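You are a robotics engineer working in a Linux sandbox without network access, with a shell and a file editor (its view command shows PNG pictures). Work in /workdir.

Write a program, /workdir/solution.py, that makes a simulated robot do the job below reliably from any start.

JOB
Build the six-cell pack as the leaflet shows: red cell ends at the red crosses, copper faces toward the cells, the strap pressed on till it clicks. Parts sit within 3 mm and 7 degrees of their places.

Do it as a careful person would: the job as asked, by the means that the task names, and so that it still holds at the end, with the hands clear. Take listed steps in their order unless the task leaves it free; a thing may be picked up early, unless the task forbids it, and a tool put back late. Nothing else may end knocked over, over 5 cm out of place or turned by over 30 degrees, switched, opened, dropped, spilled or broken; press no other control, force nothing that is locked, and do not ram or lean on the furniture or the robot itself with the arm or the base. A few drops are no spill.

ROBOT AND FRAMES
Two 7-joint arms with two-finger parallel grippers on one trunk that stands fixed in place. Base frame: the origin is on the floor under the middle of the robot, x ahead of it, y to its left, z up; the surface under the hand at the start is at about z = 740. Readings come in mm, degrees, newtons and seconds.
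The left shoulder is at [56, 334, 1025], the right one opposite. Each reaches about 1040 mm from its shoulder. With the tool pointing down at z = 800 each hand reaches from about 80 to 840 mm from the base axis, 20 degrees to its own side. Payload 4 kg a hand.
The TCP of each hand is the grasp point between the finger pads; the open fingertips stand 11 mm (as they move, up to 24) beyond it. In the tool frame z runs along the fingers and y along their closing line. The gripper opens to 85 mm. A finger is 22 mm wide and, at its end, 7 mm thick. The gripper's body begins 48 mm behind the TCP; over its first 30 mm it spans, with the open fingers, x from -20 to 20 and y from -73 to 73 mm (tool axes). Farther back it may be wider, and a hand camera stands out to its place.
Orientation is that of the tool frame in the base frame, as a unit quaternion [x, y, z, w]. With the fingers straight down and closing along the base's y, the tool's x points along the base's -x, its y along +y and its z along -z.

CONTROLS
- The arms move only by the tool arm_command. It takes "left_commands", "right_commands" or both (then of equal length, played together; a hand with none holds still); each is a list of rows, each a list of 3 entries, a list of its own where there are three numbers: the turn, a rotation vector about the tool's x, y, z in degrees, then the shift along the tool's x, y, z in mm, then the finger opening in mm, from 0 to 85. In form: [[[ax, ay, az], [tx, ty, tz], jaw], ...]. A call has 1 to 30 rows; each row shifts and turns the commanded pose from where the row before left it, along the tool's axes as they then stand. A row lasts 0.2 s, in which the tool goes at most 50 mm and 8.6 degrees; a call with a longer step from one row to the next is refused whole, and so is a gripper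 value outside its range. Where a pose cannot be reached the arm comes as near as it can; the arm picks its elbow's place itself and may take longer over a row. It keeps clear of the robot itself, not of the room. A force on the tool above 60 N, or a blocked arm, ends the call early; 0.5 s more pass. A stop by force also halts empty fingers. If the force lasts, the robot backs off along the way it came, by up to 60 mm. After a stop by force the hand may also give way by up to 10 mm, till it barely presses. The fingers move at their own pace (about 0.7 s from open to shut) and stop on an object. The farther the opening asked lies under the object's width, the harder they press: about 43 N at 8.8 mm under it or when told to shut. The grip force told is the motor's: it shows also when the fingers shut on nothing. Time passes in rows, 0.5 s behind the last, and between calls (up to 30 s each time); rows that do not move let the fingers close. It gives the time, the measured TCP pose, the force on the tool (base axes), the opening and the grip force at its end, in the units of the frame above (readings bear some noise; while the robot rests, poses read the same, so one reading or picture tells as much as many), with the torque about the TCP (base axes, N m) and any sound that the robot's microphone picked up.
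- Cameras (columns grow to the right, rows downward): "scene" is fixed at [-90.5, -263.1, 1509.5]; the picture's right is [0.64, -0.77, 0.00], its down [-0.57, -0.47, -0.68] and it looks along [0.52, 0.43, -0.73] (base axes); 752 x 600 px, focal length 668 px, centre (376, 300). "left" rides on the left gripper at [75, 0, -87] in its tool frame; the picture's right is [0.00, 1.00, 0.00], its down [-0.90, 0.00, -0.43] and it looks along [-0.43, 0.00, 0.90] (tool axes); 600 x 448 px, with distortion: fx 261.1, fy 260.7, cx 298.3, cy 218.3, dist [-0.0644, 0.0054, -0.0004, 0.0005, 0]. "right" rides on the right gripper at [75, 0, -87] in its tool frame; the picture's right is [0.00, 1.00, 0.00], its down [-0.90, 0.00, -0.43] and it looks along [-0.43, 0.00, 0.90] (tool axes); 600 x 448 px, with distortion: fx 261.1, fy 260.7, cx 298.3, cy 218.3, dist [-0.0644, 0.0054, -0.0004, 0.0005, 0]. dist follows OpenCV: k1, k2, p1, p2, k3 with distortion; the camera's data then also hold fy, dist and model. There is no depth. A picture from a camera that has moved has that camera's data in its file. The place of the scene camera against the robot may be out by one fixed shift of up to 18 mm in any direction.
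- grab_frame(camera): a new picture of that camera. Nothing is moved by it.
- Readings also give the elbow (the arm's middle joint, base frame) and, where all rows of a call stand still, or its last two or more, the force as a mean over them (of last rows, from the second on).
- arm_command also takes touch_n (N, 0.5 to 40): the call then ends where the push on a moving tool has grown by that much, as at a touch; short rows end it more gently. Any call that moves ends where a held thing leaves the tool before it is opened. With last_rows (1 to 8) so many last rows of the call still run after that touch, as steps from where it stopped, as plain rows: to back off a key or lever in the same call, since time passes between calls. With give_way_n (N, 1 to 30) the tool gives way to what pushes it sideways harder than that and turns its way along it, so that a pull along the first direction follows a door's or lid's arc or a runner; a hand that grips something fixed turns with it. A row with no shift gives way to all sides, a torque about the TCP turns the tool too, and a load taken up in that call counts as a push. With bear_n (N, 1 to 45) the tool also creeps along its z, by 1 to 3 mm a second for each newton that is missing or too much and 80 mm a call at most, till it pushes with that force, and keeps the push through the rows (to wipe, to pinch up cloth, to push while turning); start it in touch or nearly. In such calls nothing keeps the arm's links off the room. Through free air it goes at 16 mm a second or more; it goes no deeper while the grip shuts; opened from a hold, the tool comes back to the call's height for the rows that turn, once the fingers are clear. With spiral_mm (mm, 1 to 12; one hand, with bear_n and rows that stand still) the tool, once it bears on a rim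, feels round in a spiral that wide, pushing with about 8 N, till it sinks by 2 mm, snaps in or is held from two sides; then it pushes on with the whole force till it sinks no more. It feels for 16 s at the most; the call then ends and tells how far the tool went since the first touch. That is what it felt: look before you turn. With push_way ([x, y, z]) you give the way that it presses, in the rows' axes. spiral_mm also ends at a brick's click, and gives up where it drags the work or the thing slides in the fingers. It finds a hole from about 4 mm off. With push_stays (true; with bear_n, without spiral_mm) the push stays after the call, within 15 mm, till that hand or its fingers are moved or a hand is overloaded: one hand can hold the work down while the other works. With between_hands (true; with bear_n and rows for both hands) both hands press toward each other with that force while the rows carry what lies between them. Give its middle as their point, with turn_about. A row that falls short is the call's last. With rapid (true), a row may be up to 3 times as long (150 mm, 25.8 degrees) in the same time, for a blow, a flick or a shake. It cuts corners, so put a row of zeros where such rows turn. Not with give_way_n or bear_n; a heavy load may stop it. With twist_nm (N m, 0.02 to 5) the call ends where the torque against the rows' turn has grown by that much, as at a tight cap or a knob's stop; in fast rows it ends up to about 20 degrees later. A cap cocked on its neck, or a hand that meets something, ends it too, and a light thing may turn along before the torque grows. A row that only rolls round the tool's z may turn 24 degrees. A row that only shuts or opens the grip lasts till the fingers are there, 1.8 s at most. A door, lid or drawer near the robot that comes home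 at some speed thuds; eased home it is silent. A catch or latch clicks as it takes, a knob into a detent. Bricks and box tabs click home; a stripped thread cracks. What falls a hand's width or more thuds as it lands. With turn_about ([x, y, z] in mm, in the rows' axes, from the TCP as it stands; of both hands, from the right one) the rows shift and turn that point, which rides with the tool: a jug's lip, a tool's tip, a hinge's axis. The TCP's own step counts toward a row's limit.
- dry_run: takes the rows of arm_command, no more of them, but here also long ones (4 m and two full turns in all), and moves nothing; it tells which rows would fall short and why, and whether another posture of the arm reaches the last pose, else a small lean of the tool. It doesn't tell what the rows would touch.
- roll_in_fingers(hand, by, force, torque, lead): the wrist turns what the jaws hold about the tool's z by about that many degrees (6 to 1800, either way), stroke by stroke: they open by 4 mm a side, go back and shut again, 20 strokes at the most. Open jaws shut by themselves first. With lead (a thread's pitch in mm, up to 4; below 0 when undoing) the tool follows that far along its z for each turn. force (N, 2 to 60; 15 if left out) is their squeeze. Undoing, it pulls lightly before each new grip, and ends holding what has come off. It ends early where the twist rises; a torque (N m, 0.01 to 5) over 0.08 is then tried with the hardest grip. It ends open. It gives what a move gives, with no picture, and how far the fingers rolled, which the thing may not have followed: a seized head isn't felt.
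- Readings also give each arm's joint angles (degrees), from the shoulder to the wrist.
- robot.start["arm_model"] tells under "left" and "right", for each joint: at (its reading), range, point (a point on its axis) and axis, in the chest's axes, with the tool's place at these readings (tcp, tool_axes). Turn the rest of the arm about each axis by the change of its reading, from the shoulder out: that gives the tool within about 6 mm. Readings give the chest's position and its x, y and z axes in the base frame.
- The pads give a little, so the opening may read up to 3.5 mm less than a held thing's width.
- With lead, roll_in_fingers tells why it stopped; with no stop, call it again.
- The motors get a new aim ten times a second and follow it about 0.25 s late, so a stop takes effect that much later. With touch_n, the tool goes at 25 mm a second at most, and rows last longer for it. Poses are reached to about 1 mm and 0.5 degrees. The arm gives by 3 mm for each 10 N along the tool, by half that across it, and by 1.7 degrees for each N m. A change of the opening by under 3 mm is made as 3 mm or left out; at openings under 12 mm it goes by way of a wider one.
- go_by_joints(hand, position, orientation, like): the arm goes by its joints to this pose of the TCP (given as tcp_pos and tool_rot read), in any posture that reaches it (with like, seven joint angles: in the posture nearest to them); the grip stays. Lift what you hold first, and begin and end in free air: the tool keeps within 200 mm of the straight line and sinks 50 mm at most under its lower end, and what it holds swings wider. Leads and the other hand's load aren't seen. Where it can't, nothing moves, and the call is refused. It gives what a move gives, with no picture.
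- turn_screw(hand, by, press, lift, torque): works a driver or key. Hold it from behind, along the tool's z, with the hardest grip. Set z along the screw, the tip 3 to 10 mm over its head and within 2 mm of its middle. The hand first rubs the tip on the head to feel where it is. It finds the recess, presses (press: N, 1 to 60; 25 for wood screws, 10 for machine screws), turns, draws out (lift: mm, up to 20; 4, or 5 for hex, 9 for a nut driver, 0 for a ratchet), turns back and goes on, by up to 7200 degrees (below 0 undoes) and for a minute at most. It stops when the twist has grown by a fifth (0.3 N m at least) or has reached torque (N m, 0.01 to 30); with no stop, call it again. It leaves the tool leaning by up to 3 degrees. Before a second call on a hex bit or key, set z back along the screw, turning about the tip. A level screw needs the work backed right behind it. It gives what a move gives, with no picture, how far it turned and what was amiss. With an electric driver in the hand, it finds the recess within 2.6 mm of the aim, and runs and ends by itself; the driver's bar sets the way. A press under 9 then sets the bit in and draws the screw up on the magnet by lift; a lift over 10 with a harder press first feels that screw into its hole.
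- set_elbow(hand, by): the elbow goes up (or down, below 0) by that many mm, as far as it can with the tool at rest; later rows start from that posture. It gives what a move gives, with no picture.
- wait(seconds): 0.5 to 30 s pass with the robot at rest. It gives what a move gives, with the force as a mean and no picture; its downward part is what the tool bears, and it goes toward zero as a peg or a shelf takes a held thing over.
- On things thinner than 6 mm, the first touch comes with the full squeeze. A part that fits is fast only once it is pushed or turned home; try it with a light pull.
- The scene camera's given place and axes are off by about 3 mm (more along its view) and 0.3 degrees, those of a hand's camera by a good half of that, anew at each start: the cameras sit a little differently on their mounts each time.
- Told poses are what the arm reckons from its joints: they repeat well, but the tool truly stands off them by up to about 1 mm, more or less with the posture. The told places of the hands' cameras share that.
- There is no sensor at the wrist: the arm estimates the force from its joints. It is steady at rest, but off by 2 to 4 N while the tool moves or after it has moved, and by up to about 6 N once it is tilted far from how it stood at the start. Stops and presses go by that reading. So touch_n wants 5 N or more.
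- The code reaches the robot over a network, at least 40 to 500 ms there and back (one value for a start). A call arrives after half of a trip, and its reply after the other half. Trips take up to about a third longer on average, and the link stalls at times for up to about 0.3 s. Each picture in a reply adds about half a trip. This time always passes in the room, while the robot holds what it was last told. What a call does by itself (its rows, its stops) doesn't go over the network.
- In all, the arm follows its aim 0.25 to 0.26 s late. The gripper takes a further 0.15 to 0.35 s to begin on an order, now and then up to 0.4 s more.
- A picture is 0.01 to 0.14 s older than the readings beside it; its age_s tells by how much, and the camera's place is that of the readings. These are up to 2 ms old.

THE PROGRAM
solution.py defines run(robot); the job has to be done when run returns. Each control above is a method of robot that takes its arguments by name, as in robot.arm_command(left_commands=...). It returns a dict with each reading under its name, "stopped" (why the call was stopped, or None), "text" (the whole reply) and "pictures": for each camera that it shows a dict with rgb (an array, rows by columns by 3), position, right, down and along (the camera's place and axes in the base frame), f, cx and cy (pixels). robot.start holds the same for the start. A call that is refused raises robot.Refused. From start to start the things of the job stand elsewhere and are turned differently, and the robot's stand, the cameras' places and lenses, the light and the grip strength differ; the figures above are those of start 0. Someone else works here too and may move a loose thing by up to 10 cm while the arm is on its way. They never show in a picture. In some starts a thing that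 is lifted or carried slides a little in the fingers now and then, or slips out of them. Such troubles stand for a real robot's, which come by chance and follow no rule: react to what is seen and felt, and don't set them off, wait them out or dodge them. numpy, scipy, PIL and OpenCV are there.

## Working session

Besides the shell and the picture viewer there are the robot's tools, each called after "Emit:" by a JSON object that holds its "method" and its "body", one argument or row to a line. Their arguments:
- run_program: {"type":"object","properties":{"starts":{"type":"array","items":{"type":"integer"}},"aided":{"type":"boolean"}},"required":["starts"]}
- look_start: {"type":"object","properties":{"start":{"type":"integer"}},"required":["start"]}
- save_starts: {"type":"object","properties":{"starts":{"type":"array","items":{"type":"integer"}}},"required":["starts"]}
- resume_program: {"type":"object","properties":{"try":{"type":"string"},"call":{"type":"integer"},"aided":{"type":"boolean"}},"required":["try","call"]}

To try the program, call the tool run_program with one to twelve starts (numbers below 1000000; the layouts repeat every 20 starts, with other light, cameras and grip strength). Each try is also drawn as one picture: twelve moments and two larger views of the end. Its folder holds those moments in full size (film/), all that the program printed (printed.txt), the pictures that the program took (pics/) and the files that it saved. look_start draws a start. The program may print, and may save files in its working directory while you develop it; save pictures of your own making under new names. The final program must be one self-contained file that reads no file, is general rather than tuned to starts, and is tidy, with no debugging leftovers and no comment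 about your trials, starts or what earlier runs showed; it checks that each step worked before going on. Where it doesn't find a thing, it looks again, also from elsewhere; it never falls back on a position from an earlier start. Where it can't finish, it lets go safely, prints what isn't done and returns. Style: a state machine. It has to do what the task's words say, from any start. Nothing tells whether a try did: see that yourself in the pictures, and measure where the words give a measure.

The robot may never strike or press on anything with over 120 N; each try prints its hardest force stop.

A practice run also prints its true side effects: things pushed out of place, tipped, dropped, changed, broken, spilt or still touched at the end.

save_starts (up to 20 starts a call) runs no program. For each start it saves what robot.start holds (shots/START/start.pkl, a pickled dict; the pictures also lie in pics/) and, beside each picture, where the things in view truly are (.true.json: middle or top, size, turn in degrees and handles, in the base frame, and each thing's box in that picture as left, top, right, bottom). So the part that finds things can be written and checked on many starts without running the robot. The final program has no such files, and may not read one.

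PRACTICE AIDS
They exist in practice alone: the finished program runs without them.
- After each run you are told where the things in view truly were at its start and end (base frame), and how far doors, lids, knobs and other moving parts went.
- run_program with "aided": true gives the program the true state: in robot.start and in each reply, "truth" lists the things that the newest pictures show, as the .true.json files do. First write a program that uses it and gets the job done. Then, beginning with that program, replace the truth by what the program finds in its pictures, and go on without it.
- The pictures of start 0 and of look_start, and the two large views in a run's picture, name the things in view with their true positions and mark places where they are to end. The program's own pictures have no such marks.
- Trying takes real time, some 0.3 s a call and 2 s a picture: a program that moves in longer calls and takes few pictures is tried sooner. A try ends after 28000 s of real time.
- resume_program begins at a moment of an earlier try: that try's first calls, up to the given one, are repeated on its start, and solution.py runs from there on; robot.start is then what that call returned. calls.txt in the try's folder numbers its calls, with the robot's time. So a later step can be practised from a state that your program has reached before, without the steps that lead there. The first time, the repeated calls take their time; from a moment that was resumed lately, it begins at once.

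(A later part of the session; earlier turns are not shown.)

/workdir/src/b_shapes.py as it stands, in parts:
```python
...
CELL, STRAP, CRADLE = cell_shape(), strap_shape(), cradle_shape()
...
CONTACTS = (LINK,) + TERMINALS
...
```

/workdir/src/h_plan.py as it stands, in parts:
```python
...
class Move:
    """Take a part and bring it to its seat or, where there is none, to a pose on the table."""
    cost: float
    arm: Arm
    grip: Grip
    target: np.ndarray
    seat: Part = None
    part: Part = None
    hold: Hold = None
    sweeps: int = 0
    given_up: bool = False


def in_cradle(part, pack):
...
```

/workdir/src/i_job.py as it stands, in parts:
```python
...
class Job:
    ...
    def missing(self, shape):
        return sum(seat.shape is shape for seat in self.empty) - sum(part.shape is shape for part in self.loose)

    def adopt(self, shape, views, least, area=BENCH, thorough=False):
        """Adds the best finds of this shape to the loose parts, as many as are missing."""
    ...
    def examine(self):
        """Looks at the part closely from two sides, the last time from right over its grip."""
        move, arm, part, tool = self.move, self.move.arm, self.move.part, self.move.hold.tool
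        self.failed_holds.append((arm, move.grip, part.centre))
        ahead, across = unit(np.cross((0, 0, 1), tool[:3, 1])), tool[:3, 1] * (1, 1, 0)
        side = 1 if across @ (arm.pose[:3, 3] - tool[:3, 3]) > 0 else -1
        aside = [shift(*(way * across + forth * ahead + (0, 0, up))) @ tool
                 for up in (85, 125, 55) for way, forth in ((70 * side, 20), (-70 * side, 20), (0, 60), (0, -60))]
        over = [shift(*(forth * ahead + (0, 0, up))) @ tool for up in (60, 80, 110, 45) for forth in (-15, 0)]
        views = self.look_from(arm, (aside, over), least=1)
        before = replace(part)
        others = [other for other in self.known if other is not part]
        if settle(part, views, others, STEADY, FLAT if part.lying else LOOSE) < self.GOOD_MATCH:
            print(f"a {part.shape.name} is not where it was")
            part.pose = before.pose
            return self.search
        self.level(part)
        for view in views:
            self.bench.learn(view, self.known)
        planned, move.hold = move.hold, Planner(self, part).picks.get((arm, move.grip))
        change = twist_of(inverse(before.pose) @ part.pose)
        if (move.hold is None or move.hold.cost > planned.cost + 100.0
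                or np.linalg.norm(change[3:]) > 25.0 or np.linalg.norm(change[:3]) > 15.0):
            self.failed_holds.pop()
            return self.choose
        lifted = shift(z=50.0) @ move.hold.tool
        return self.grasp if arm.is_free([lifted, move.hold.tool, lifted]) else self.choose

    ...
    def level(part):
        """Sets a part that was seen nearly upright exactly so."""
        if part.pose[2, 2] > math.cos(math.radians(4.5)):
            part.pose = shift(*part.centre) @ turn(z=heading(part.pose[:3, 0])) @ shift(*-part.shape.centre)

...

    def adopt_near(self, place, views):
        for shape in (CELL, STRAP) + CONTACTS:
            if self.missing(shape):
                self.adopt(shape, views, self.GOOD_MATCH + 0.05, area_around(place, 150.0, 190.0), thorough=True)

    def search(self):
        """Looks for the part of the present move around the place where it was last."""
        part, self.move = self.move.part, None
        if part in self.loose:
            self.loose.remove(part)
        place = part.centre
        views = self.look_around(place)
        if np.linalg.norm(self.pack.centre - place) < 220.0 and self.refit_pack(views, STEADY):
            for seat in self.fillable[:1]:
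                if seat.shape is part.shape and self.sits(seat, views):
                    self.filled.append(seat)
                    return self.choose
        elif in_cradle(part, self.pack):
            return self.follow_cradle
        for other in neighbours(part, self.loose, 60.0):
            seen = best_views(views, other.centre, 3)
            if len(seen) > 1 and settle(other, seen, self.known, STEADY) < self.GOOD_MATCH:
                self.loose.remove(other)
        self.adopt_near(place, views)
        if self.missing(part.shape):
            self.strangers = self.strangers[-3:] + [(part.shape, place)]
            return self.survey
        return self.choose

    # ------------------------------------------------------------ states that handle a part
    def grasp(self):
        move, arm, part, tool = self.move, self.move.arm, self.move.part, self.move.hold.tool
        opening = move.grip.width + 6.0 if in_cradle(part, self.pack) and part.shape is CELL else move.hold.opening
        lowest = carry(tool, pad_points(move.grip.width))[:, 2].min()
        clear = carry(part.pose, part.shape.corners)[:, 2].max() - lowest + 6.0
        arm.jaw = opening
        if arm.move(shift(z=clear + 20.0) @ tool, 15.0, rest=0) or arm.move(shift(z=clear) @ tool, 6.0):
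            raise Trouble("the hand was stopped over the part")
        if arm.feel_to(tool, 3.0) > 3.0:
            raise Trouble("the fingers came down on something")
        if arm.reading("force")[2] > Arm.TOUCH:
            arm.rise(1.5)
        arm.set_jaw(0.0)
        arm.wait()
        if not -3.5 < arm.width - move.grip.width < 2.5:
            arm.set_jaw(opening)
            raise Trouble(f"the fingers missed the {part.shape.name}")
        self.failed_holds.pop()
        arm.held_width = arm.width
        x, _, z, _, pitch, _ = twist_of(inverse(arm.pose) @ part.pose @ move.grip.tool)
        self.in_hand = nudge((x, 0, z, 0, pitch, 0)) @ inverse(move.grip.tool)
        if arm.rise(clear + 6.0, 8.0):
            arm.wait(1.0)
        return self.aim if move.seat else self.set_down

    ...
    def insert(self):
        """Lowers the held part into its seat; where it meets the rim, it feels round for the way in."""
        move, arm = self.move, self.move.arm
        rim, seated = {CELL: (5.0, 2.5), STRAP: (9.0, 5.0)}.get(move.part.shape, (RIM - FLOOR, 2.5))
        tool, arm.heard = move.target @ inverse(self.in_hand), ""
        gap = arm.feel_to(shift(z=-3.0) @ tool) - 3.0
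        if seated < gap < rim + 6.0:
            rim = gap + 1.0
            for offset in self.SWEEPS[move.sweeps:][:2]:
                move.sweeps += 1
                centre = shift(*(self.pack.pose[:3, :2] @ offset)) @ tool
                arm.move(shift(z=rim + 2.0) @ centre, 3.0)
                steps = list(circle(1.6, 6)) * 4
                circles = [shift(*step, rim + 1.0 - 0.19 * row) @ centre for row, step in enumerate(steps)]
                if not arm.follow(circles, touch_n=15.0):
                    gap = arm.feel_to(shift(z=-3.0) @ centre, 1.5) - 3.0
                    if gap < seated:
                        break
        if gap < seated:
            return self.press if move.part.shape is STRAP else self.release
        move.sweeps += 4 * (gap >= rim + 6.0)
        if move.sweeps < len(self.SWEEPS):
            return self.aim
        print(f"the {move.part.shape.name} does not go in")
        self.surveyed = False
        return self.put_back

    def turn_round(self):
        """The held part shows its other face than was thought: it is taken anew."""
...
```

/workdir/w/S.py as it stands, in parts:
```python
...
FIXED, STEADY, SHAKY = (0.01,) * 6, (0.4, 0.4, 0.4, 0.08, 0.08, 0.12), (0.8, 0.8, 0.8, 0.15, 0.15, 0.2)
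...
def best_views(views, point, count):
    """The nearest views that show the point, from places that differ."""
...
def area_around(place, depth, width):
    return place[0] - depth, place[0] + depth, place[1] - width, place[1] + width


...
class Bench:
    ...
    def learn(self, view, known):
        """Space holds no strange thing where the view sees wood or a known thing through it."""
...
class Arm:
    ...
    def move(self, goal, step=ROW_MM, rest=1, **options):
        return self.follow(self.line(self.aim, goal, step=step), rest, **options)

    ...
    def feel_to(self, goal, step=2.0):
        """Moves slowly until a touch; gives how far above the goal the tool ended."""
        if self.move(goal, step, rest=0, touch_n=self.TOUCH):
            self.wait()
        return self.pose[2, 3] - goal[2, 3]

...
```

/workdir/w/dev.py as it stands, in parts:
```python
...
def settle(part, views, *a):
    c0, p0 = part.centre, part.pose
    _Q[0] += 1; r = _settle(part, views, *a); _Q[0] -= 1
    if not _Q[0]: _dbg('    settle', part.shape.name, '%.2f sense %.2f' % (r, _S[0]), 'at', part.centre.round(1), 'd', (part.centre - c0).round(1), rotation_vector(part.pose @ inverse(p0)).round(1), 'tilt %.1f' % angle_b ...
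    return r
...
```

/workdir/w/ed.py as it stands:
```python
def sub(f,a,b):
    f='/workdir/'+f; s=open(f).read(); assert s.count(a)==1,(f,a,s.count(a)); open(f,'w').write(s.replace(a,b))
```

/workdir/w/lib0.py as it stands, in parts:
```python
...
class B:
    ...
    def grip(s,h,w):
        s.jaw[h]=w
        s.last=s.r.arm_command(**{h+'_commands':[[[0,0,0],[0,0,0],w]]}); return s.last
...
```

```bash
cd /workdir; cat src/b_shapes.py | sed -n 95,276p
```

```text
    def mark(self, polygon, z, colour, hole=False):
        """A patch on a surface that faces up; its corners run counter-clockwise."""
        for a, b in sides(np.c_[polygon, np.full(len(polygon), z)]):
            outward = np.cross(unit(b - a), (0, 0, -1 if hole else 1))
            self.edge(a, b, colour, 0.0, outward, (0, 0, 1))

    def patches(self, colour, spots, normals):
        """Places whose colour tells the shape from itself turned half round its z axis."""
        self.spot_colour, self.spots = colour, np.array(spots, float)
        self.spot_normals = unit(np.broadcast_to(normals, self.spots.shape))

    def finish(self):
        self.points, self.tangents, self.radii, self.outward, self.normals, self.colours = (
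            np.array(column) for column in zip(*self.samples))
        self.corners = np.vstack([solid.corners for solid in self.solids])
        self.box = block(*zip(self.corners.min(axis=0), self.corners.max(axis=0)))
        self.centre = self.box.corners.mean(axis=0)
        self.radius = np.linalg.norm(self.corners - self.centre, axis=1).max()
        self.core = np.vstack([solid.core(4.0) for solid in self.hull])
        return self

    def hides(self, pose, points, eye):
        back = inverse(pose)
        points, eye = carry(back, points), carry(back, eye)
        hidden = self.box.hides(points, eye)
        if hidden.any():
            hidden[hidden] = np.any([solid.hides(points[hidden], eye) for solid in self.solids], axis=0)
        return hidden


# Links and terminals: x along the part, y toward the copper, z up from the foot.
HALF_THICK, COPPER_TOP, BODY_HEIGHT, TAB_TOP, RING_TOP = 4.5, 17.0, 23.7, 36.0, 38.0
CELL_RADIUS, CELL_HALF = 11.5, 21.5
STRAP_THICK, RIB_HALF, RIB_TOP = 6.0, 26.0, 19.0
# Cradle: y along the row of bays, the red square at -x, +y; z up from the table.
PITCH, FLOOR, RIM, SLOT_X, POST_Y, POST_SHOULDER = 26.8, 5.0, 14.6, 28.75, 92.0, 28.0
BAY_Y = [(2.5 - bay) * PITCH for bay in range(6)]
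CROSS_SIDE = [-1, 1, -1, 1, -1, 1]


def contact_shape(name, copper, half, tab, pads, ring):
    shape = Shape(name, name, 2.0, 1.0)
    shape.prism(rectangle(-half, half, -HALF_THICK, HALF_THICK), 0.0, BODY_HEIGHT)
    shape.prism(rectangle(-tab, tab, -HALF_THICK, HALF_THICK), BODY_HEIGHT - 2.0, TAB_TOP)
    for x in pads:
        shape.prism(rectangle(x - 5, x + 5, HALF_THICK - 1, HALF_THICK + 2), 7.0, COPPER_TOP, outline=False)
    if ring:
        shape.rod(np.eye(4), 3.8, TAB_TOP, RING_TOP)
    shape.patches(copper, [(x, HALF_THICK + 1, z) for x in np.linspace(9 - half, half - 9, 7) for z in (10, 12, 14)],
                  (0, 1, 0))
    return shape.finish()


def cell_shape():
    """The cell lies along x, its red end toward +x."""
    shape = Shape("cell", "cell", 2.0, 1.0)
    shape.rod(turn(y=90), CELL_RADIUS, -20.3, 20.7, outline=True)
    shape.rod(turn(y=90), 4.0, -CELL_HALF, CELL_HALF)
    around = np.c_[np.zeros(16), circle(1.0, 16)]
    shape.patches("red", CELL_RADIUS * around + (15, 0, 0), around)
    return shape.finish()


def strap_shape():
    shape = Shape("strap", "blue", 2.5, 0.5)
    end = [(102, -7), (102, 7), (98, 11), (-98, 11)]
    shape.prism(np.array(end + [(-x, -y) for x, y in end], float), 0.0, STRAP_THICK)
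    shape.prism(rectangle(-RIB_HALF, RIB_HALF, -4, 4), STRAP_THICK - 2.0, RIB_TOP)
    shape.patches("blue", [(0, 0, RIB_TOP)], (0, 0, 1))
    return shape.finish()


def cradle_shape(filled=()):
    """The cradle, with the parts of the filled seats as bodies that hide its edges."""
    shape = Shape("cradle", "grey", 2.5, 0.5)
    end = 3 * PITCH + 1.8
    shape.prism(rectangle(-36.8, 36.8, -102, 102), 0.0, FLOOR)
    for side in (-1, 1):
        shape.prism(rectangle(*sorted((side * 34.4, side * 36.8)), -end, end), FLOOR - 2, RIM)
        shape.prism(rectangle(*sorted((side * 22.5, side * 23.7)), -end, end), FLOOR, FLOOR + 3, outline=False)
        shape.rod(shift(y=side * POST_Y), 6.0, FLOOR, POST_SHOULDER)
        shape.rod(shift(y=side * POST_Y), 3.0, POST_SHOULDER, 38.0)
        shape.mark(rectangle(-34.3, -16.3, side * 93.2 - 7, side * 93.2 + 7), FLOOR, "red" if side > 0 else "dark")
    for wall in range(7):
        y = (3 - wall) * PITCH
        shape.prism(rectangle(-24, 24, y - 1.3, y + 1.3), FLOOR, RIM + 2, outline=False)
        for side in (-1, 1):
            if wall in (0, 6) or (wall % 2 == 0) == (side > 0):
                shape.prism(rectangle(*sorted((side * 24, side * 35)), y - 1.3, y + 1.3), FLOOR, RIM,
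                            outline=False)
    arm = [(6, -1.2), (6, 1.2), (1.2, 1.2)]
    cross = np.vstack([carry(turn(z=90 * k), np.c_[arm, np.zeros(3)])[:, :2] for k in range(4)])
    for y, side in zip(BAY_Y, CROSS_SIDE):
        shape.mark(cross + (13 * side, y), FLOOR, "cross")
        shape.mark(rectangle(-1.2, 1.2, -6, 6) + (-13 * side, y), FLOOR, "minus")
    for seat in filled:
        shape.solids += [Solid(carry(seat.pose, solid.corners)) for solid in seat.shape.solids]
    shape.patches("red", [(x, y, FLOOR) for x in (-30, -25, -20) for y in (90, 93, 96)], (0, 0, 1))
    return shape.finish()


CELL, STRAP, CRADLE = cell_shape(), strap_shape(), cradle_shape()
LINK = contact_shape("link", "coppery", 25.0, 10.0, (-PITCH / 2, PITCH / 2), ring=False)
RED_TERMINAL = contact_shape("red terminal", "copper", 11.5, 7.0, (0.0,), ring=True)
BLACK_TERMINAL = contact_shape("black terminal", "coppery", 11.5, 7.0, (0.0,), ring=True)
TERMINALS = (RED_TERMINAL, BLACK_TERMINAL)
CONTACTS = (LINK,) + TERMINALS


@dataclass(eq=False)
class Part:
    shape: Shape
    pose: np.ndarray

    @property
    def centre(self):
        return carry(self.pose, self.shape.centre)

    @property
    def lying(self):
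        return self.shape in CONTACTS and self.pose[2, 2] < 0.7


def slot(shape, side, y):
    return Part(shape, shift(side * SLOT_X, y, FLOOR) @ turn(z=90 * side))


# The parts' places in the cradle's frame, in the leaflet's order.
SEATS = ([Part(CELL, shift(0, y, FLOOR + CELL_RADIUS) @ turn(z=90 - 90 * side)) for y, side in zip(BAY_Y, CROSS_SIDE)]
         + [slot(LINK, 1, k * PITCH) for k in (0, 2, -2)] + [slot(LINK, -1, k * PITCH) for k in (1, -1)]
         + [slot(BLACK_TERMINAL, -1, BAY_Y[-1]), slot(RED_TERMINAL, -1, BAY_Y[0]),
            Part(STRAP, shift(z=POST_SHOULDER) @ turn(z=90))])


# ---------------------------------------------------------------- the hand

OPEN, PAD_HALF = 85.0, 11.0
WIDE = 15.0     # by how much the jaws open beyond a part's width, where there is room


def fingertip(width):
    """How far the fingertips stand beyond the TCP at this opening."""
    return 11.0 + 0.93 * (math.sqrt(57.15 ** 2 - (width / 2 - 4.9) ** 2) - 43.0)


def finger_solids(width):
    """Both fingers with their linkages, the two pads first, and the palm; in tool axes."""
    gap, tip = width / 2, fingertip(width)
    knuckle = (57.0 + 0.12 * width, -62.0 - 0.26 * width)

    def bar(a, b, radius):
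        return [np.add(end, offset) for end in (a, b) for offset in circle(radius, 4) * 1.3]

    pieces = [(PAD_HALF, [(gap, tip), (gap + 7, tip), (gap + 9, tip - 37), (gap, tip - 37)]),
              (14.0, [(gap, tip - 36), (gap + 9, tip - 34), (gap + 31, tip - 41), (gap + 31, tip - 53),
                      (gap, tip - 53)]),
              (19.5, bar((13, -77), (gap + 8, tip - 45), 7.0)),
              (14.0, bar((gap + 25, tip - 48), knuckle, 7.5) + [(30, -90), (gap + 8, tip - 50)])]
    solids = [Solid([(x, side * y, z) for y, z in outline for x in (-half, half)])
              for half, outline in pieces for side in (-1, 1)]
    return solids + [block((-20, 20), (-32, 32), (-92, -46))]


WRIST_SOLIDS = [block((-39, 39), (-39, 39), (-260, -92)), block((-56, -30), (-16, 16), (-119, -81)),
                block((38, 99), (-17, 17), (-125, -81)), block((30, 82), (-48, 48), (-168, -137)),
                block((-62, 62), (-62, 62), (-370, -255))]


@lru_cache(maxsize=None)
def pad_points(width):
    return np.vstack([solid.skin(3.5) for solid in finger_solids(width)[:2]])


@lru_cache(maxsize=None)
def hand_points(width):
    """Points on the whole hand at this opening, in tool axes."""
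    spacings = [(solid, 7.0) for solid in finger_solids(width)[2:]] + [(solid, 14.0) for solid in WRIST_SOLIDS]
    skins = [np.vstack([solid.skin(spacing), solid.corners]) for solid, spacing in spacings]
    return np.vstack([pad_points(width)] + skins)
```

```bash
cd /workdir; sed -n 125,175p runs/037_start911/log.txt | grep "  view" | head -30 | cut -c1-100; grep -n "view" runs/037_start911/log.txt | awk -F'[][]' '$2>430 && $2<480' | cut -c1-100
```

```text
[ 331.9]   view 38 right [ 484. -100.  909.] yaw -0 q 14 33 139
[ 335.6]   view 39 right [484.  70. 910.] yaw -0 q 33 45 127
[ 338.9]   view 40 right [424. -15. 910.] yaw -0 q 26 33 127
[ 347.8]   view 41 right [ 522. -490.  968.] yaw -35 q -25 28 160
[ 351.4]   view 42 right [ 560. -320.  969.] yaw -15 q -8 30 158
[ 355.1]   view 43 right [ 560. -150.  969.] yaw -0 q 8 35 151
[ 358.7]   view 44 right [559.  20. 970.] yaw -0 q 28 47 138
[ 362.5]   view 45 right [341.  19. 969.] yaw 0 q 35 25 119
[ 366.2]   view 46 right [ 341. -150.  970.] yaw 0 q 15 10 143
[ 370.3]   view 47 right [ 376. -410.  970.] yaw -30 q -14 8 165
[ 376.0]   view 48 left [520. 490. 969.] yaw 35 q -44 34 145
[ 379.6]   view 49 left [560. 320. 970.] yaw 15 q -25 37 143
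[ 383.3]   view 50 left [560. 150. 970.] yaw 0 q -4 41 139
[ 387.1]   view 51 left [560. -20. 971.] yaw 0 q 19 51 129
[ 390.9]   view 52 left [340. -20. 970.] yaw 0 q 20 31 106
[ 394.8]   view 53 left [340. 150. 970.] yaw -0 q -14 16 131
[ 398.9]   view 54 left [376. 411. 970.] yaw 30 q -50 11 154
[ 439.4]   view 55 left [428. -13. 863.] yaw -81 q 38 44 -129
[ 442.5]   view 56 left [499. -38. 838.] yaw -81 q 36 55 -128
172:[ 439.4]   view 55 left [428. -13. 863.] yaw -81 q 38 44 -129
174:[ 442.5]   view 56 left [499. -38. 838.] yaw -81 q 36 55 -128
183:[ 469.2]   view 57 left [ 482. -108.  910.] yaw 0 q 36 49 124
185:[ 472.9]   view 58 left [482.  62. 910.] yaw 0 q 18 35 135
187:[ 476.2]   view 59 left [422. -22. 910.] yaw 0 q 30 36 124
```

```bash
cd /workdir/w; python rv.py 037_start911 38 39 40 55 56 59
```

```text
(no output)
```

View /workdir/m.png

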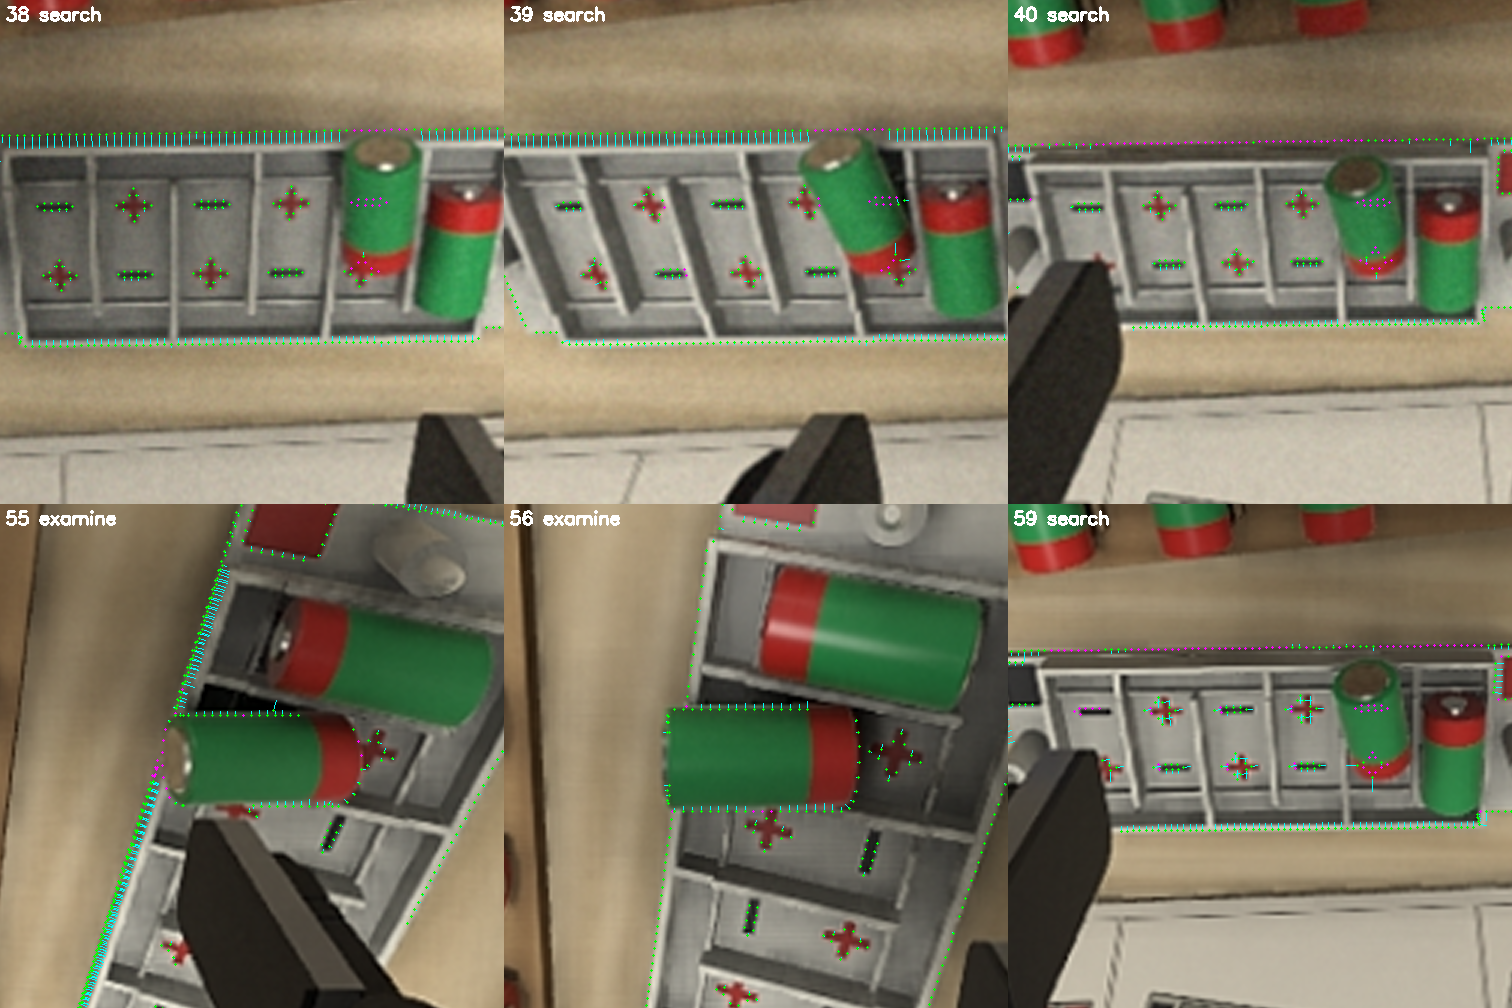

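```bash
cd /workdir/w; python - <<'E'
from ed import sub
sub('src/h_plan.py', "    sweeps: int = 0\n    given_up: bool = False\n", "    sweeps: int = 0\n    seen: bool = False      # whether a close look has confirmed the part\n    given_up: bool = False\n")
sub('src/i_job.py', "        self.level(part)\n        for view in views:\n            self.bench.learn(view, self.known)\n        planned,", "        move.seen = True\n        self.level(part)\n        for view in views:\n            self.bench.learn(view, self.known)\n        planned,")
sub('src/i_job.py', """    def adopt_near(self, place, views):
        for shape in (CELL, STRAP) + CONTACTS:
            if self.missing(shape):
                self.adopt(shape, views, self.GOOD_MATCH + 0.05, area_around(place, 150.0, 190.0), thorough=True)
""", """    def adopt_near(self, place, views, least=GOOD_MATCH + 0.05):
        for shape in (CELL, STRAP) + CONTACTS:
            if self.missing(shape):
                self.adopt(shape, views, least, area_around(place, 150.0, 190.0), thorough=True)
""")
sub('src/i_job.py', "        part, self.move = self.move.part, None\n        if part in self.loose:", "        part, seen, self.move = self.move.part, self.move.seen, None\n        if part in self.loose:")
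sub('src/i_job.py', """            seen = best_views(views, other.centre, 3)
            if len(seen) > 1 and settle(other, seen, self.known, STEADY) < self.GOOD_MATCH:
                self.loose.remove(other)
        self.adopt_near(place, views)
        if self.missing(part.shape):
            self.strangers = self.strangers[-3:] + [(part.shape, place)]
            return self.survey
        return self.choose
""", """            near = best_views(views, other.centre, 3)
            if len(near) > 1 and settle(other, near, self.known, STEADY) < self.GOOD_MATCH:
                self.loose.remove(other)
        self.adopt_near(place, views, self.GOOD_MATCH + (-0.05 if seen else 0.05))
        if not self.missing(part.shape):
            return self.choose
        if not seen:
            self.strangers = self.strangers[-3:] + [(part.shape, place)]
        return self.survey
""")
sub('src/i_job.py', "        if arm.feel_to(tool, 3.0) > 3.0:\n", "        if arm.feel_to(tool, 3.0) > (9.0 if part.shape is CELL and move.grip.seats else 3.0):\n")
sub('src/i_job.py', "        self.surveyed = False\n        return self.put_back\n\n    def turn_round", "        self.surveyed, self.strangers = False, []\n        return self.put_back\n\n    def turn_round")
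E
cd /workdir; bash build.sh w/dev.py w/x7.py; python w/lint.py; cat w/lg.sh; cat w/lint.py | head -40
```

```text
undefined {}
attr? {}
unused []
long [] lines 2040
# lg.sh rundir
sed 's/  */ /g; s/\[ /[/g; s/STATE //' /workdir/runs/$1/log.txt
import ast,builtins,re,sys
src=open('/workdir/w/S.py').read(); t=ast.parse(src)
stored=set(dir(builtins)); loaded={}; attrs_def=set(); attrs_use={}
for n in ast.walk(t):
    if isinstance(n,ast.Name):
        if isinstance(n.ctx,ast.Load): loaded.setdefault(n.id,n.lineno)
        else: stored.add(n.id)
    elif isinstance(n,(ast.FunctionDef,ast.ClassDef)): stored.add(n.name); attrs_def.add(n.name)
    elif isinstance(n,ast.arg): stored.add(n.arg)
    elif isinstance(n,ast.alias): stored.add((n.asname or n.name).split('.')[0])
    elif isinstance(n,ast.ExceptHandler) and n.name: stored.add(n.name)
    elif isinstance(n,ast.Attribute):
        if isinstance(n.ctx,ast.Store): attrs_def.add(n.attr)
        elif isinstance(n.value,ast.Name) and n.value.id in('self','arm','move','job','view','part','shape','planner'): attrs_use.setdefault(n.attr,n.lineno)
print('undefined',{k:v for k,v in loaded.items() if k not in stored})
print('attr?',{k:v for k,v in attrs_use.items() if k not in attrs_def and k not in stored})
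print('unused',[k for k in sorted((stored|attrs_def)-set(dir(builtins))) if len(re.findall(r'\b%s\b'%k,src))<2])
print('long',[i for i,l in enumerate(src.split('\n'),1) if len(l)>120], 'lines',src.count('\n'))
```

Emit:
{"method": "run_program", "body": {
  "starts": [911,901,902,903,906,909],
  "aided": true
}}

```text
start 911: the program ran to its end; ended at 1061 s after 703 calls; force stops 0; side effects: none; picture: runs/038_start911/film.png
truly, at the start (base frame, mm): green cell middle [393.0, 56.0, 759.0], turned -84.0 degrees; green cell middle [398.0, 11.0, 759.0], turned -84.0 degrees; green cell middle [403.0, -35.0, 759.0], turned -84.0 degrees; green cell middle [408.0, -81.0, 759.0], turned -84.0 degrees; green cell middle [413.0, -126.0, 759.0], turned -84.0 degrees; green cell middle [418.0, -168.0, 759.0], turned -84.0 degrees; cell link middle [377.0, 110.0, 764.0], turned -24.0 degrees; cell link middle [439.0, 151.0, 766.0], turned 9.0 degrees; cell link middle [323.0, 140.0, 758.0], turned -64.0 degrees; cell link middle [661.0, 202.0, 758.0], turned 91.0 degrees; cell link middle [544.0, -352.0, 758.0], turned -107.0 degrees; red terminal middle [305.0, -302.0, 759.0], turned -8.0 degrees; black terminal middle [278.0, 23.0, 759.0], turned 49.0 degrees; cell strap middle [308.0, -132.0, 749.0], turned -96.0 degrees; aerial tube middle [486.0, 239.0, 797.0], turned -90.0 degrees; tall blue damper stay middle [550.0, 241.0, 774.0], turned -90.0 degrees
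truly, at the end (base frame, mm): green cell middle [523.0, -49.0, 756.0], turned 90.0 degrees; green cell middle [521.0, 5.0, 756.0], turned 92.0 degrees; green cell middle [523.0, -23.0, 756.0], turned -88.0 degrees; green cell middle [524.0, -76.0, 756.0], turned -89.0 degrees; green cell middle [525.0, -102.0, 756.0], turned 92.0 degrees; green cell middle [526.0, -129.0, 756.0], turned -88.0 degrees; cell link middle [553.0, -115.0, 763.0], turned 92.0 degrees; cell link middle [550.0, -8.0, 763.0], turned 92.0 degrees; cell link middle [495.0, -37.0, 763.0], turned -88.0 degrees; cell link middle [496.0, -90.0, 763.0], turned -88.0 degrees; cell link middle [551.0, -62.0, 763.0], turned 92.0 degrees; red terminal middle [494.0, 3.0, 764.0], turned -88.0 degrees; black terminal middle [498.0, -131.0, 764.0], turned -88.0 degrees; cell strap middle [524.0, -63.0, 778.0], turned -88.0 degrees; yellow lamp lens middle [428.0, -524.0, 746.0], turned -90.0 degrees; white lamp lens middle [428.0, -596.0, 746.0], turned -90.0 degrees
injected drop: cell
aim: the part left the fingers
1 of 14: cell seated
injected drop: cell
aim: the part left the fingers
2 of 14: cell seated
3 of 14: cell seated
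4 of 14: cell seated
injected drop: cell
aim: the part left the fingers
5 of 14: cell seated
6 of 14: cell seated
7 of 14: link seated
8 of 14: link seated
9 of 14: link seated
10 of 14: link seated
11 of 14: link seated
12 of 14: black terminal seated
13 of 14: red terminal seated
14 of 14: strap seated
the pack is built
[1060.9 c85] end pictures 101 troubles 3 steps 126

start 901: the program ran to its end; ended at 1604 s after 980 calls; force stops 0; side effects: none; picture: runs/038_start901/film.png
truly, at the start (base frame, mm): green cell middle [384.0, 116.0, 759.0], turned -90.0 degrees; green cell middle [384.0, 70.0, 759.0], turned -90.0 degrees; green cell middle [384.0, 24.0, 759.0], turned -90.0 degrees; green cell middle [384.0, -22.0, 759.0], turned -90.0 degrees; green cell middle [383.0, -68.0, 759.0], turned -90.0 degrees; green cell middle [383.0, -111.0, 759.0], turned -90.0 degrees; cell link middle [334.0, 221.0, 758.0], turned -66.0 degrees; cell link middle [295.0, 148.0, 758.0], turned -148.0 degrees; cell link middle [508.0, 214.0, 766.0], turned 47.0 degrees; cell link middle [495.0, 158.0, 766.0], turned 171.0 degrees; cell link middle [341.0, -231.0, 758.0], turned -50.0 degrees; red terminal middle [505.0, -242.0, 759.0], turned 4.0 degrees; black terminal middle [584.0, -102.0, 759.0], turned -20.0 degrees; cell strap middle [325.0, -10.0, 749.0], turned -90.0 degrees; terminal board middle [462.0, -205.0, 746.0], turned -90.0 degrees; aerial tube middle [486.0, 289.0, 797.0], turned -90.0 degrees
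truly, at the end (base frame, mm): white lamp lens middle [428.0, -546.0, 746.0], turned -90.0 degrees; white lamp lens middle [358.0, -551.0, 746.0], turned -90.0 degrees; buggy frame middle [480.0, 583.0, 761.0], turned -90.0 degrees; yellow lamp lens middle [428.0, -474.0, 746.0], turned -90.0 degrees; lamp pod middle [515.0, -510.0, 755.0], turned -90.0 degrees; yellow lamp lens middle [358.0, -479.0, 746.0], turned -90.0 degrees; pack strap middle [338.0, 503.0, 749.0], turned -90.0 degrees; buffer brace middle [278.0, 525.0, 748.0], turned 0.0 degrees; reflector middle [428.0, -402.0, 746.0], turned -90.0 degrees; drive pack middle [312.0, 690.0, 751.0], turned -90.0 degrees; reflector middle [358.0, -407.0, 746.0], turned -90.0 degrees; body post middle [438.0, 349.0, 778.0], turned -90.0 degrees; strap thumb nut middle [390.0, 349.0, 754.0], turned -90.0 degrees; leaflet middle [699.0, -510.0, 873.0], turned -90.0 degrees; steering servo middle [318.0, 363.0, 762.0], turned -90.0 degrees; servo horn middle [477.0, 349.0, 756.0], turned -90.0 degrees
aim: the part left the fingers
1 of 14: cell seated
2 of 14: cell seated
3 of 14: cell seated
4 of 14: cell seated
5 of 14: cell seated
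6 of 14: cell seated
7 of 14: link seated
8 of 14: link seated
injected drop: link
aim: the part left the fingers
9 of 14: link seated
injected drop: link
aim: the part left the fingers
10 of 14: link seated
a link is missing
a cell shows badly in its seat, but lies nowhere else
a cell shows badly in its seat, but lies nowhere else
11 of 14: link seated
12 of 14: black terminal seated
injected drop: red terminal
aim: the part left the fingers
13 of 14: red terminal seated
14 of 14: strap seated
the pack is built
[1604.0 c147] end pictures 149 troubles 4 steps 158

start 902: the program ran to its end; ended at 857 s after 726 calls; force stops 0; side effects: none; picture: runs/038_start902/film.png
truly, at the start (base frame, mm): green cell middle [401.0, 92.0, 759.0], turned -92.0 degrees; green cell middle [399.0, 46.0, 759.0], turned -92.0 degrees; green cell middle [398.0, 0.0, 759.0], turned -92.0 degrees; green cell middle [396.0, -45.0, 759.0], turned -92.0 degrees; green cell middle [395.0, -91.0, 759.0], turned -92.0 degrees; green cell middle [393.0, -134.0, 759.0], turned -92.0 degrees; cell link middle [293.0, 175.0, 758.0], turned -9.0 degrees; cell link middle [479.0, 135.0, 758.0], turned -175.0 degrees; cell link middle [369.0, 208.0, 758.0], turned -82.0 degrees; cell link middle [569.0, 123.0, 745.0], turned -145.0 degrees; cell link middle [488.0, -277.0, 758.0], turned -33.0 degrees; red terminal middle [575.0, -38.0, 759.0], turned 31.0 degrees; black terminal middle [251.0, -6.0, 759.0], turned -38.0 degrees; cell strap middle [326.0, -22.0, 749.0], turned 94.0 degrees; leaflet middle [700.0, 11.0, 873.0], turned -90.0 degrees; cell cradle middle [512.0, -10.0, 759.0], turned -90.0 degrees
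truly, at the end (base frame, mm): green cell middle [515.0, 61.0, 756.0], turned 94.0 degrees; green cell middle [512.0, -67.0, 766.0], turned -127.0 degrees; green cell middle [517.0, 35.0, 756.0], turned -86.0 degrees; green cell middle [519.0, 8.0, 756.0], turned 94.0 degrees; green cell middle [521.0, -18.0, 756.0], turned -87.0 degrees; green cell middle [522.0, -45.0, 756.0], turned 93.0 degrees; cell link middle [293.0, 175.0, 758.0], turned -9.0 degrees; cell link middle [486.0, 109.0, 747.0], turned -165.0 degrees; cell link middle [369.0, 208.0, 758.0], turned -82.0 degrees; cell link middle [583.0, 94.0, 745.0], turned -134.0 degrees; cell link middle [488.0, -277.0, 758.0], turned -33.0 degrees; red terminal middle [306.0, -244.0, 759.0], turned -121.0 degrees; black terminal middle [251.0, -6.0, 759.0], turned -38.0 degrees; cell strap middle [326.0, -22.0, 749.0], turned 94.0 degrees; white lamp lens middle [428.0, -546.0, 746.0], turned -90.0 degrees; white lamp lens middle [358.0, -551.0, 746.0], turned -90.0 degrees
injected drop: cell
aim: the part left the fingers
1 of 14: cell seated
2 of 14: cell seated
3 of 14: cell seated
4 of 14: cell seated
5 of 14: cell seated
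injected drop: cell
aim: the part left the fingers
the cradle was not found
the cradle was not found
grasp: the fingers missed the cell
no grip suits a cell
the cradle was not found
the cradle was not found
not done: cell, link, link, link, link, link, black terminal, red terminal, strap
[ 856.6 c106] end pictures 139 troubles 3 steps 81

start 903: the program ran to its end; ended at 1372 s after 1064 calls; force stops 0; side effects: none; picture: runs/038_start903/film.png
truly, at the start (base frame, mm): green cell middle [421.0, -7.0, 759.0], turned -88.0 degrees; green cell middle [423.0, -53.0, 759.0], turned -88.0 degrees; green cell middle [424.0, -99.0, 759.0], turned -88.0 degrees; green cell middle [426.0, -145.0, 759.0], turned -88.0 degrees; green cell middle [427.0, -191.0, 759.0], turned -88.0 degrees; green cell middle [428.0, -233.0, 759.0], turned -88.0 degrees; cell link middle [377.0, 121.0, 766.0], turned -78.0 degrees; cell link middle [469.0, 43.0, 758.0], turned -178.0 degrees; cell link middle [483.0, 91.0, 766.0], turned -92.0 degrees; cell link middle [590.0, 77.0, 745.0], turned -101.0 degrees; cell link middle [601.0, -203.0, 758.0], turned 117.0 degrees; red terminal middle [305.0, 49.0, 759.0], turned -157.0 degrees; black terminal middle [351.0, -18.0, 759.0], turned 65.0 degrees; cell strap middle [290.0, -117.0, 749.0], turned 90.0 degrees; terminal board middle [462.0, -305.0, 746.0], turned -90.0 degrees; cell cradle middle [512.0, -110.0, 759.0], turned -90.0 degrees
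truly, at the end (base frame, mm): green cell middle [514.0, -97.0, 756.0], turned 90.0 degrees; green cell middle [514.0, -43.0, 756.0], turned 90.0 degrees; green cell middle [514.0, -70.0, 756.0], turned -90.0 degrees; green cell middle [514.0, -124.0, 756.0], turned -91.0 degrees; green cell middle [505.0, -178.0, 759.0], turned -88.0 degrees; green cell middle [514.0, -151.0, 756.0], turned 90.0 degrees; cell link middle [542.0, -110.0, 763.0], turned 90.0 degrees; cell link middle [542.0, -164.0, 763.0], turned 89.0 degrees; cell link middle [542.0, -57.0, 763.0], turned 90.0 degrees; cell link middle [487.0, -137.0, 763.0], turned -91.0 degrees; cell link middle [487.0, -84.0, 763.0], turned -90.0 degrees; red terminal middle [305.0, 49.0, 759.0], turned -157.0 degrees; black terminal middle [349.0, -157.0, 759.0], turned 120.0 degrees; cell strap middle [290.0, -117.0, 749.0], turned 90.0 degrees; yellow lamp lens middle [428.0, -574.0, 746.0], turned -90.0 degrees; yellow lamp lens middle [358.0, -579.0, 746.0], turned -90.0 degrees
1 of 14: cell seated
2 of 14: cell seated
3 of 14: cell seated
injected drop: cell
aim: the part left the fingers
4 of 14: cell seated
5 of 14: cell seated
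injected drop: cell
aim: the part left the fingers
a cell is not where it was
a cell is missing
a cell is missing
a cell is not where it was
a cell is missing
injected drop: link
aim: the part left the fingers
7 of 14: link seated
8 of 14: link seated
9 of 14: link seated
10 of 14: link seated
11 of 14: link seated
the black terminal does not go in
the black terminal does not go in
not done: black terminal, red terminal, strap
[1372.4 c196] end pictures 185 troubles 3 steps 149

start 906: the program ran to its end; ended at 1343 s after 900 calls; force stops 0; side effects: none; picture: runs/038_start906/film.png
truly, at the start (base frame, mm): green cell middle [529.0, 151.0, 759.0], turned -91.0 degrees; green cell middle [528.0, 105.0, 759.0], turned -91.0 degrees; green cell middle [528.0, 59.0, 759.0], turned -91.0 degrees; green cell middle [527.0, 13.0, 759.0], turned -91.0 degrees; green cell middle [527.0, -33.0, 759.0], turned -91.0 degrees; green cell middle [526.0, -76.0, 759.0], turned -91.0 degrees; cell link middle [446.0, 182.0, 758.0], turned 119.0 degrees; cell link middle [401.0, 68.0, 758.0], turned 72.0 degrees; cell link middle [358.0, 198.0, 758.0], turned -73.0 degrees; cell link middle [588.0, 213.0, 747.0], turned 129.0 degrees; cell link middle [391.0, -45.0, 758.0], turned 66.0 degrees; red terminal middle [669.0, -226.0, 759.0], turned -126.0 degrees; black terminal middle [656.0, -197.0, 745.0], turned -57.0 degrees; cell strap middle [460.0, 31.0, 749.0], turned -96.0 degrees; terminal board middle [547.0, -187.0, 746.0], turned -94.0 degrees; body post middle [538.0, 339.0, 778.0], turned -90.0 degrees
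truly, at the end (base frame, mm): green cell middle [616.0, -29.0, 756.0], turned 90.0 degrees; green cell middle [615.0, 105.0, 756.0], turned 90.0 degrees; green cell middle [615.0, 51.0, 756.0], turned 91.0 degrees; green cell middle [616.0, 25.0, 756.0], turned -90.0 degrees; green cell middle [616.0, -3.0, 756.0], turned 90.0 degrees; green cell middle [616.0, 78.0, 756.0], turned -90.0 degrees; cell link middle [643.0, 38.0, 763.0], turned 90.0 degrees; cell link middle [644.0, -16.0, 763.0], turned 90.0 degrees; cell link middle [587.0, 64.0, 763.0], turned -90.0 degrees; cell link middle [588.0, 11.0, 763.0], turned -90.0 degrees; cell link middle [643.0, 91.0, 763.0], turned 90.0 degrees; red terminal middle [588.0, 104.0, 764.0], turned -90.0 degrees; black terminal middle [588.0, -30.0, 764.0], turned -90.0 degrees; cell strap middle [615.0, 38.0, 778.0], turned 90.0 degrees; pack strap middle [438.0, 553.0, 749.0], turned -90.0 degrees; buffer brace middle [378.0, 575.0, 748.0], turned 0.0 degrees
injected drop: cell
aim: the part left the fingers
1 of 14: cell seated
2 of 14: cell seated
3 of 14: cell seated
4 of 14: cell seated
5 of 14: cell seated
6 of 14: cell seated
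7 of 14: link seated
8 of 14: link seated
9 of 14: link seated
injected drop: link
aim: the part left the fingers
10 of 14: link seated
11 of 14: link seated
12 of 14: black terminal seated
13 of 14: red terminal seated
injected drop: strap
aim: the part left the fingers
a strap is not where it was
a strap is not where it was
a cell shows badly in its seat, but lies nowhere else
a cell shows badly in its seat, but lies nowhere else
a cell shows badly in its seat, but lies nowhere else
a cell shows badly in its seat, but lies nowhere else
a cell shows badly in its seat, but lies nowhere else
a cell shows badly in its seat, but lies nowhere else
14 of 14: strap seated
the pack is built
[1343.1 c110] end pictures 139 troubles 3 steps 151

start 909: the program ran to its end; ended at 1435 s after 1146 calls; force stops 0; side effects: none; picture: runs/038_start909/film.png
truly, at the start (base frame, mm): green cell middle [383.0, 105.0, 759.0], turned -88.0 degrees; green cell middle [385.0, 59.0, 759.0], turned -88.0 degrees; green cell middle [386.0, 13.0, 759.0], turned -88.0 degrees; green cell middle [388.0, -33.0, 759.0], turned -88.0 degrees; green cell middle [390.0, -79.0, 759.0], turned -88.0 degrees; green cell middle [391.0, -121.0, 759.0], turned -88.0 degrees; cell link middle [286.0, 139.0, 758.0], turned 109.0 degrees; cell link middle [435.0, 207.0, 766.0], turned 96.0 degrees; cell link middle [263.0, 64.0, 758.0], turned -22.0 degrees; cell link middle [672.0, 257.0, 758.0], turned 77.0 degrees; cell link middle [310.0, -230.0, 758.0], turned 46.0 degrees; red terminal middle [373.0, -189.0, 759.0], turned 16.0 degrees; black terminal middle [564.0, -219.0, 759.0], turned 110.0 degrees; cell strap middle [325.0, -10.0, 749.0], turned -90.0 degrees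; tall blue damper stay middle [550.0, 291.0, 774.0], turned -90.0 degrees; aerial tube middle [486.0, 289.0, 797.0], turned -90.0 degrees
truly, at the end (base frame, mm): green cell middle [513.0, 2.0, 756.0], turned 90.0 degrees; green cell middle [513.0, 56.0, 756.0], turned 90.0 degrees; green cell middle [513.0, 30.0, 756.0], turned 90.0 degrees; green cell middle [513.0, -24.0, 756.0], turned -91.0 degrees; green cell middle [513.0, -51.0, 756.0], turned 90.0 degrees; green cell middle [513.0, -77.0, 756.0], turned -90.0 degrees; cell link middle [540.0, -65.0, 763.0], turned 89.0 degrees; cell link middle [540.0, 43.0, 763.0], turned 89.0 degrees; cell link middle [541.0, -11.0, 763.0], turned 90.0 degrees; cell link middle [485.0, -37.0, 763.0], turned -90.0 degrees; cell link middle [485.0, 16.0, 763.0], turned -90.0 degrees; red terminal middle [486.0, 56.0, 764.0], turned -90.0 degrees; black terminal middle [483.0, -77.0, 764.0], turned -90.0 degrees; cell strap middle [508.0, -42.0, 782.0], turned -102.0 degrees; white lamp lens middle [428.0, -546.0, 746.0], turned -90.0 degrees; buggy frame middle [480.0, 583.0, 761.0], turned -90.0 degrees
1 of 14: cell seated
injected drop: cell
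aim: the part left the fingers
3 of 14: cell seated
4 of 14: cell seated
5 of 14: cell seated
6 of 14: cell seated
7 of 14: link seated
8 of 14: link seated
9 of 14: link seated
10 of 14: link seated
injected drop: link
aim: the part left the fingers
grasp: the fingers came down on something
grasp: the fingers came down on something
11 of 14: link seated
12 of 14: black terminal seated
13 of 14: red terminal seated
injected drop: strap
aim: the part left the fingers
grasp: the fingers came down on something
a strap is not where it was
grasp: the fingers came down on something
a strap is not where it was
grasp: the fingers came down on something
grasp: the fingers came down on something
grasp: the fingers came down on something
grasp: the fingers came down on something
grasp: the fingers came down on something
a strap is not where it was
a strap is not where it was
a strap is not where it was
grasp: the fingers came down on something
grasp: the fingers came down on something
a strap is not where it was
grasp: the fingers came down on something
not done: strap
[1435.0 c128] end pictures 189 troubles 15 steps 198
```

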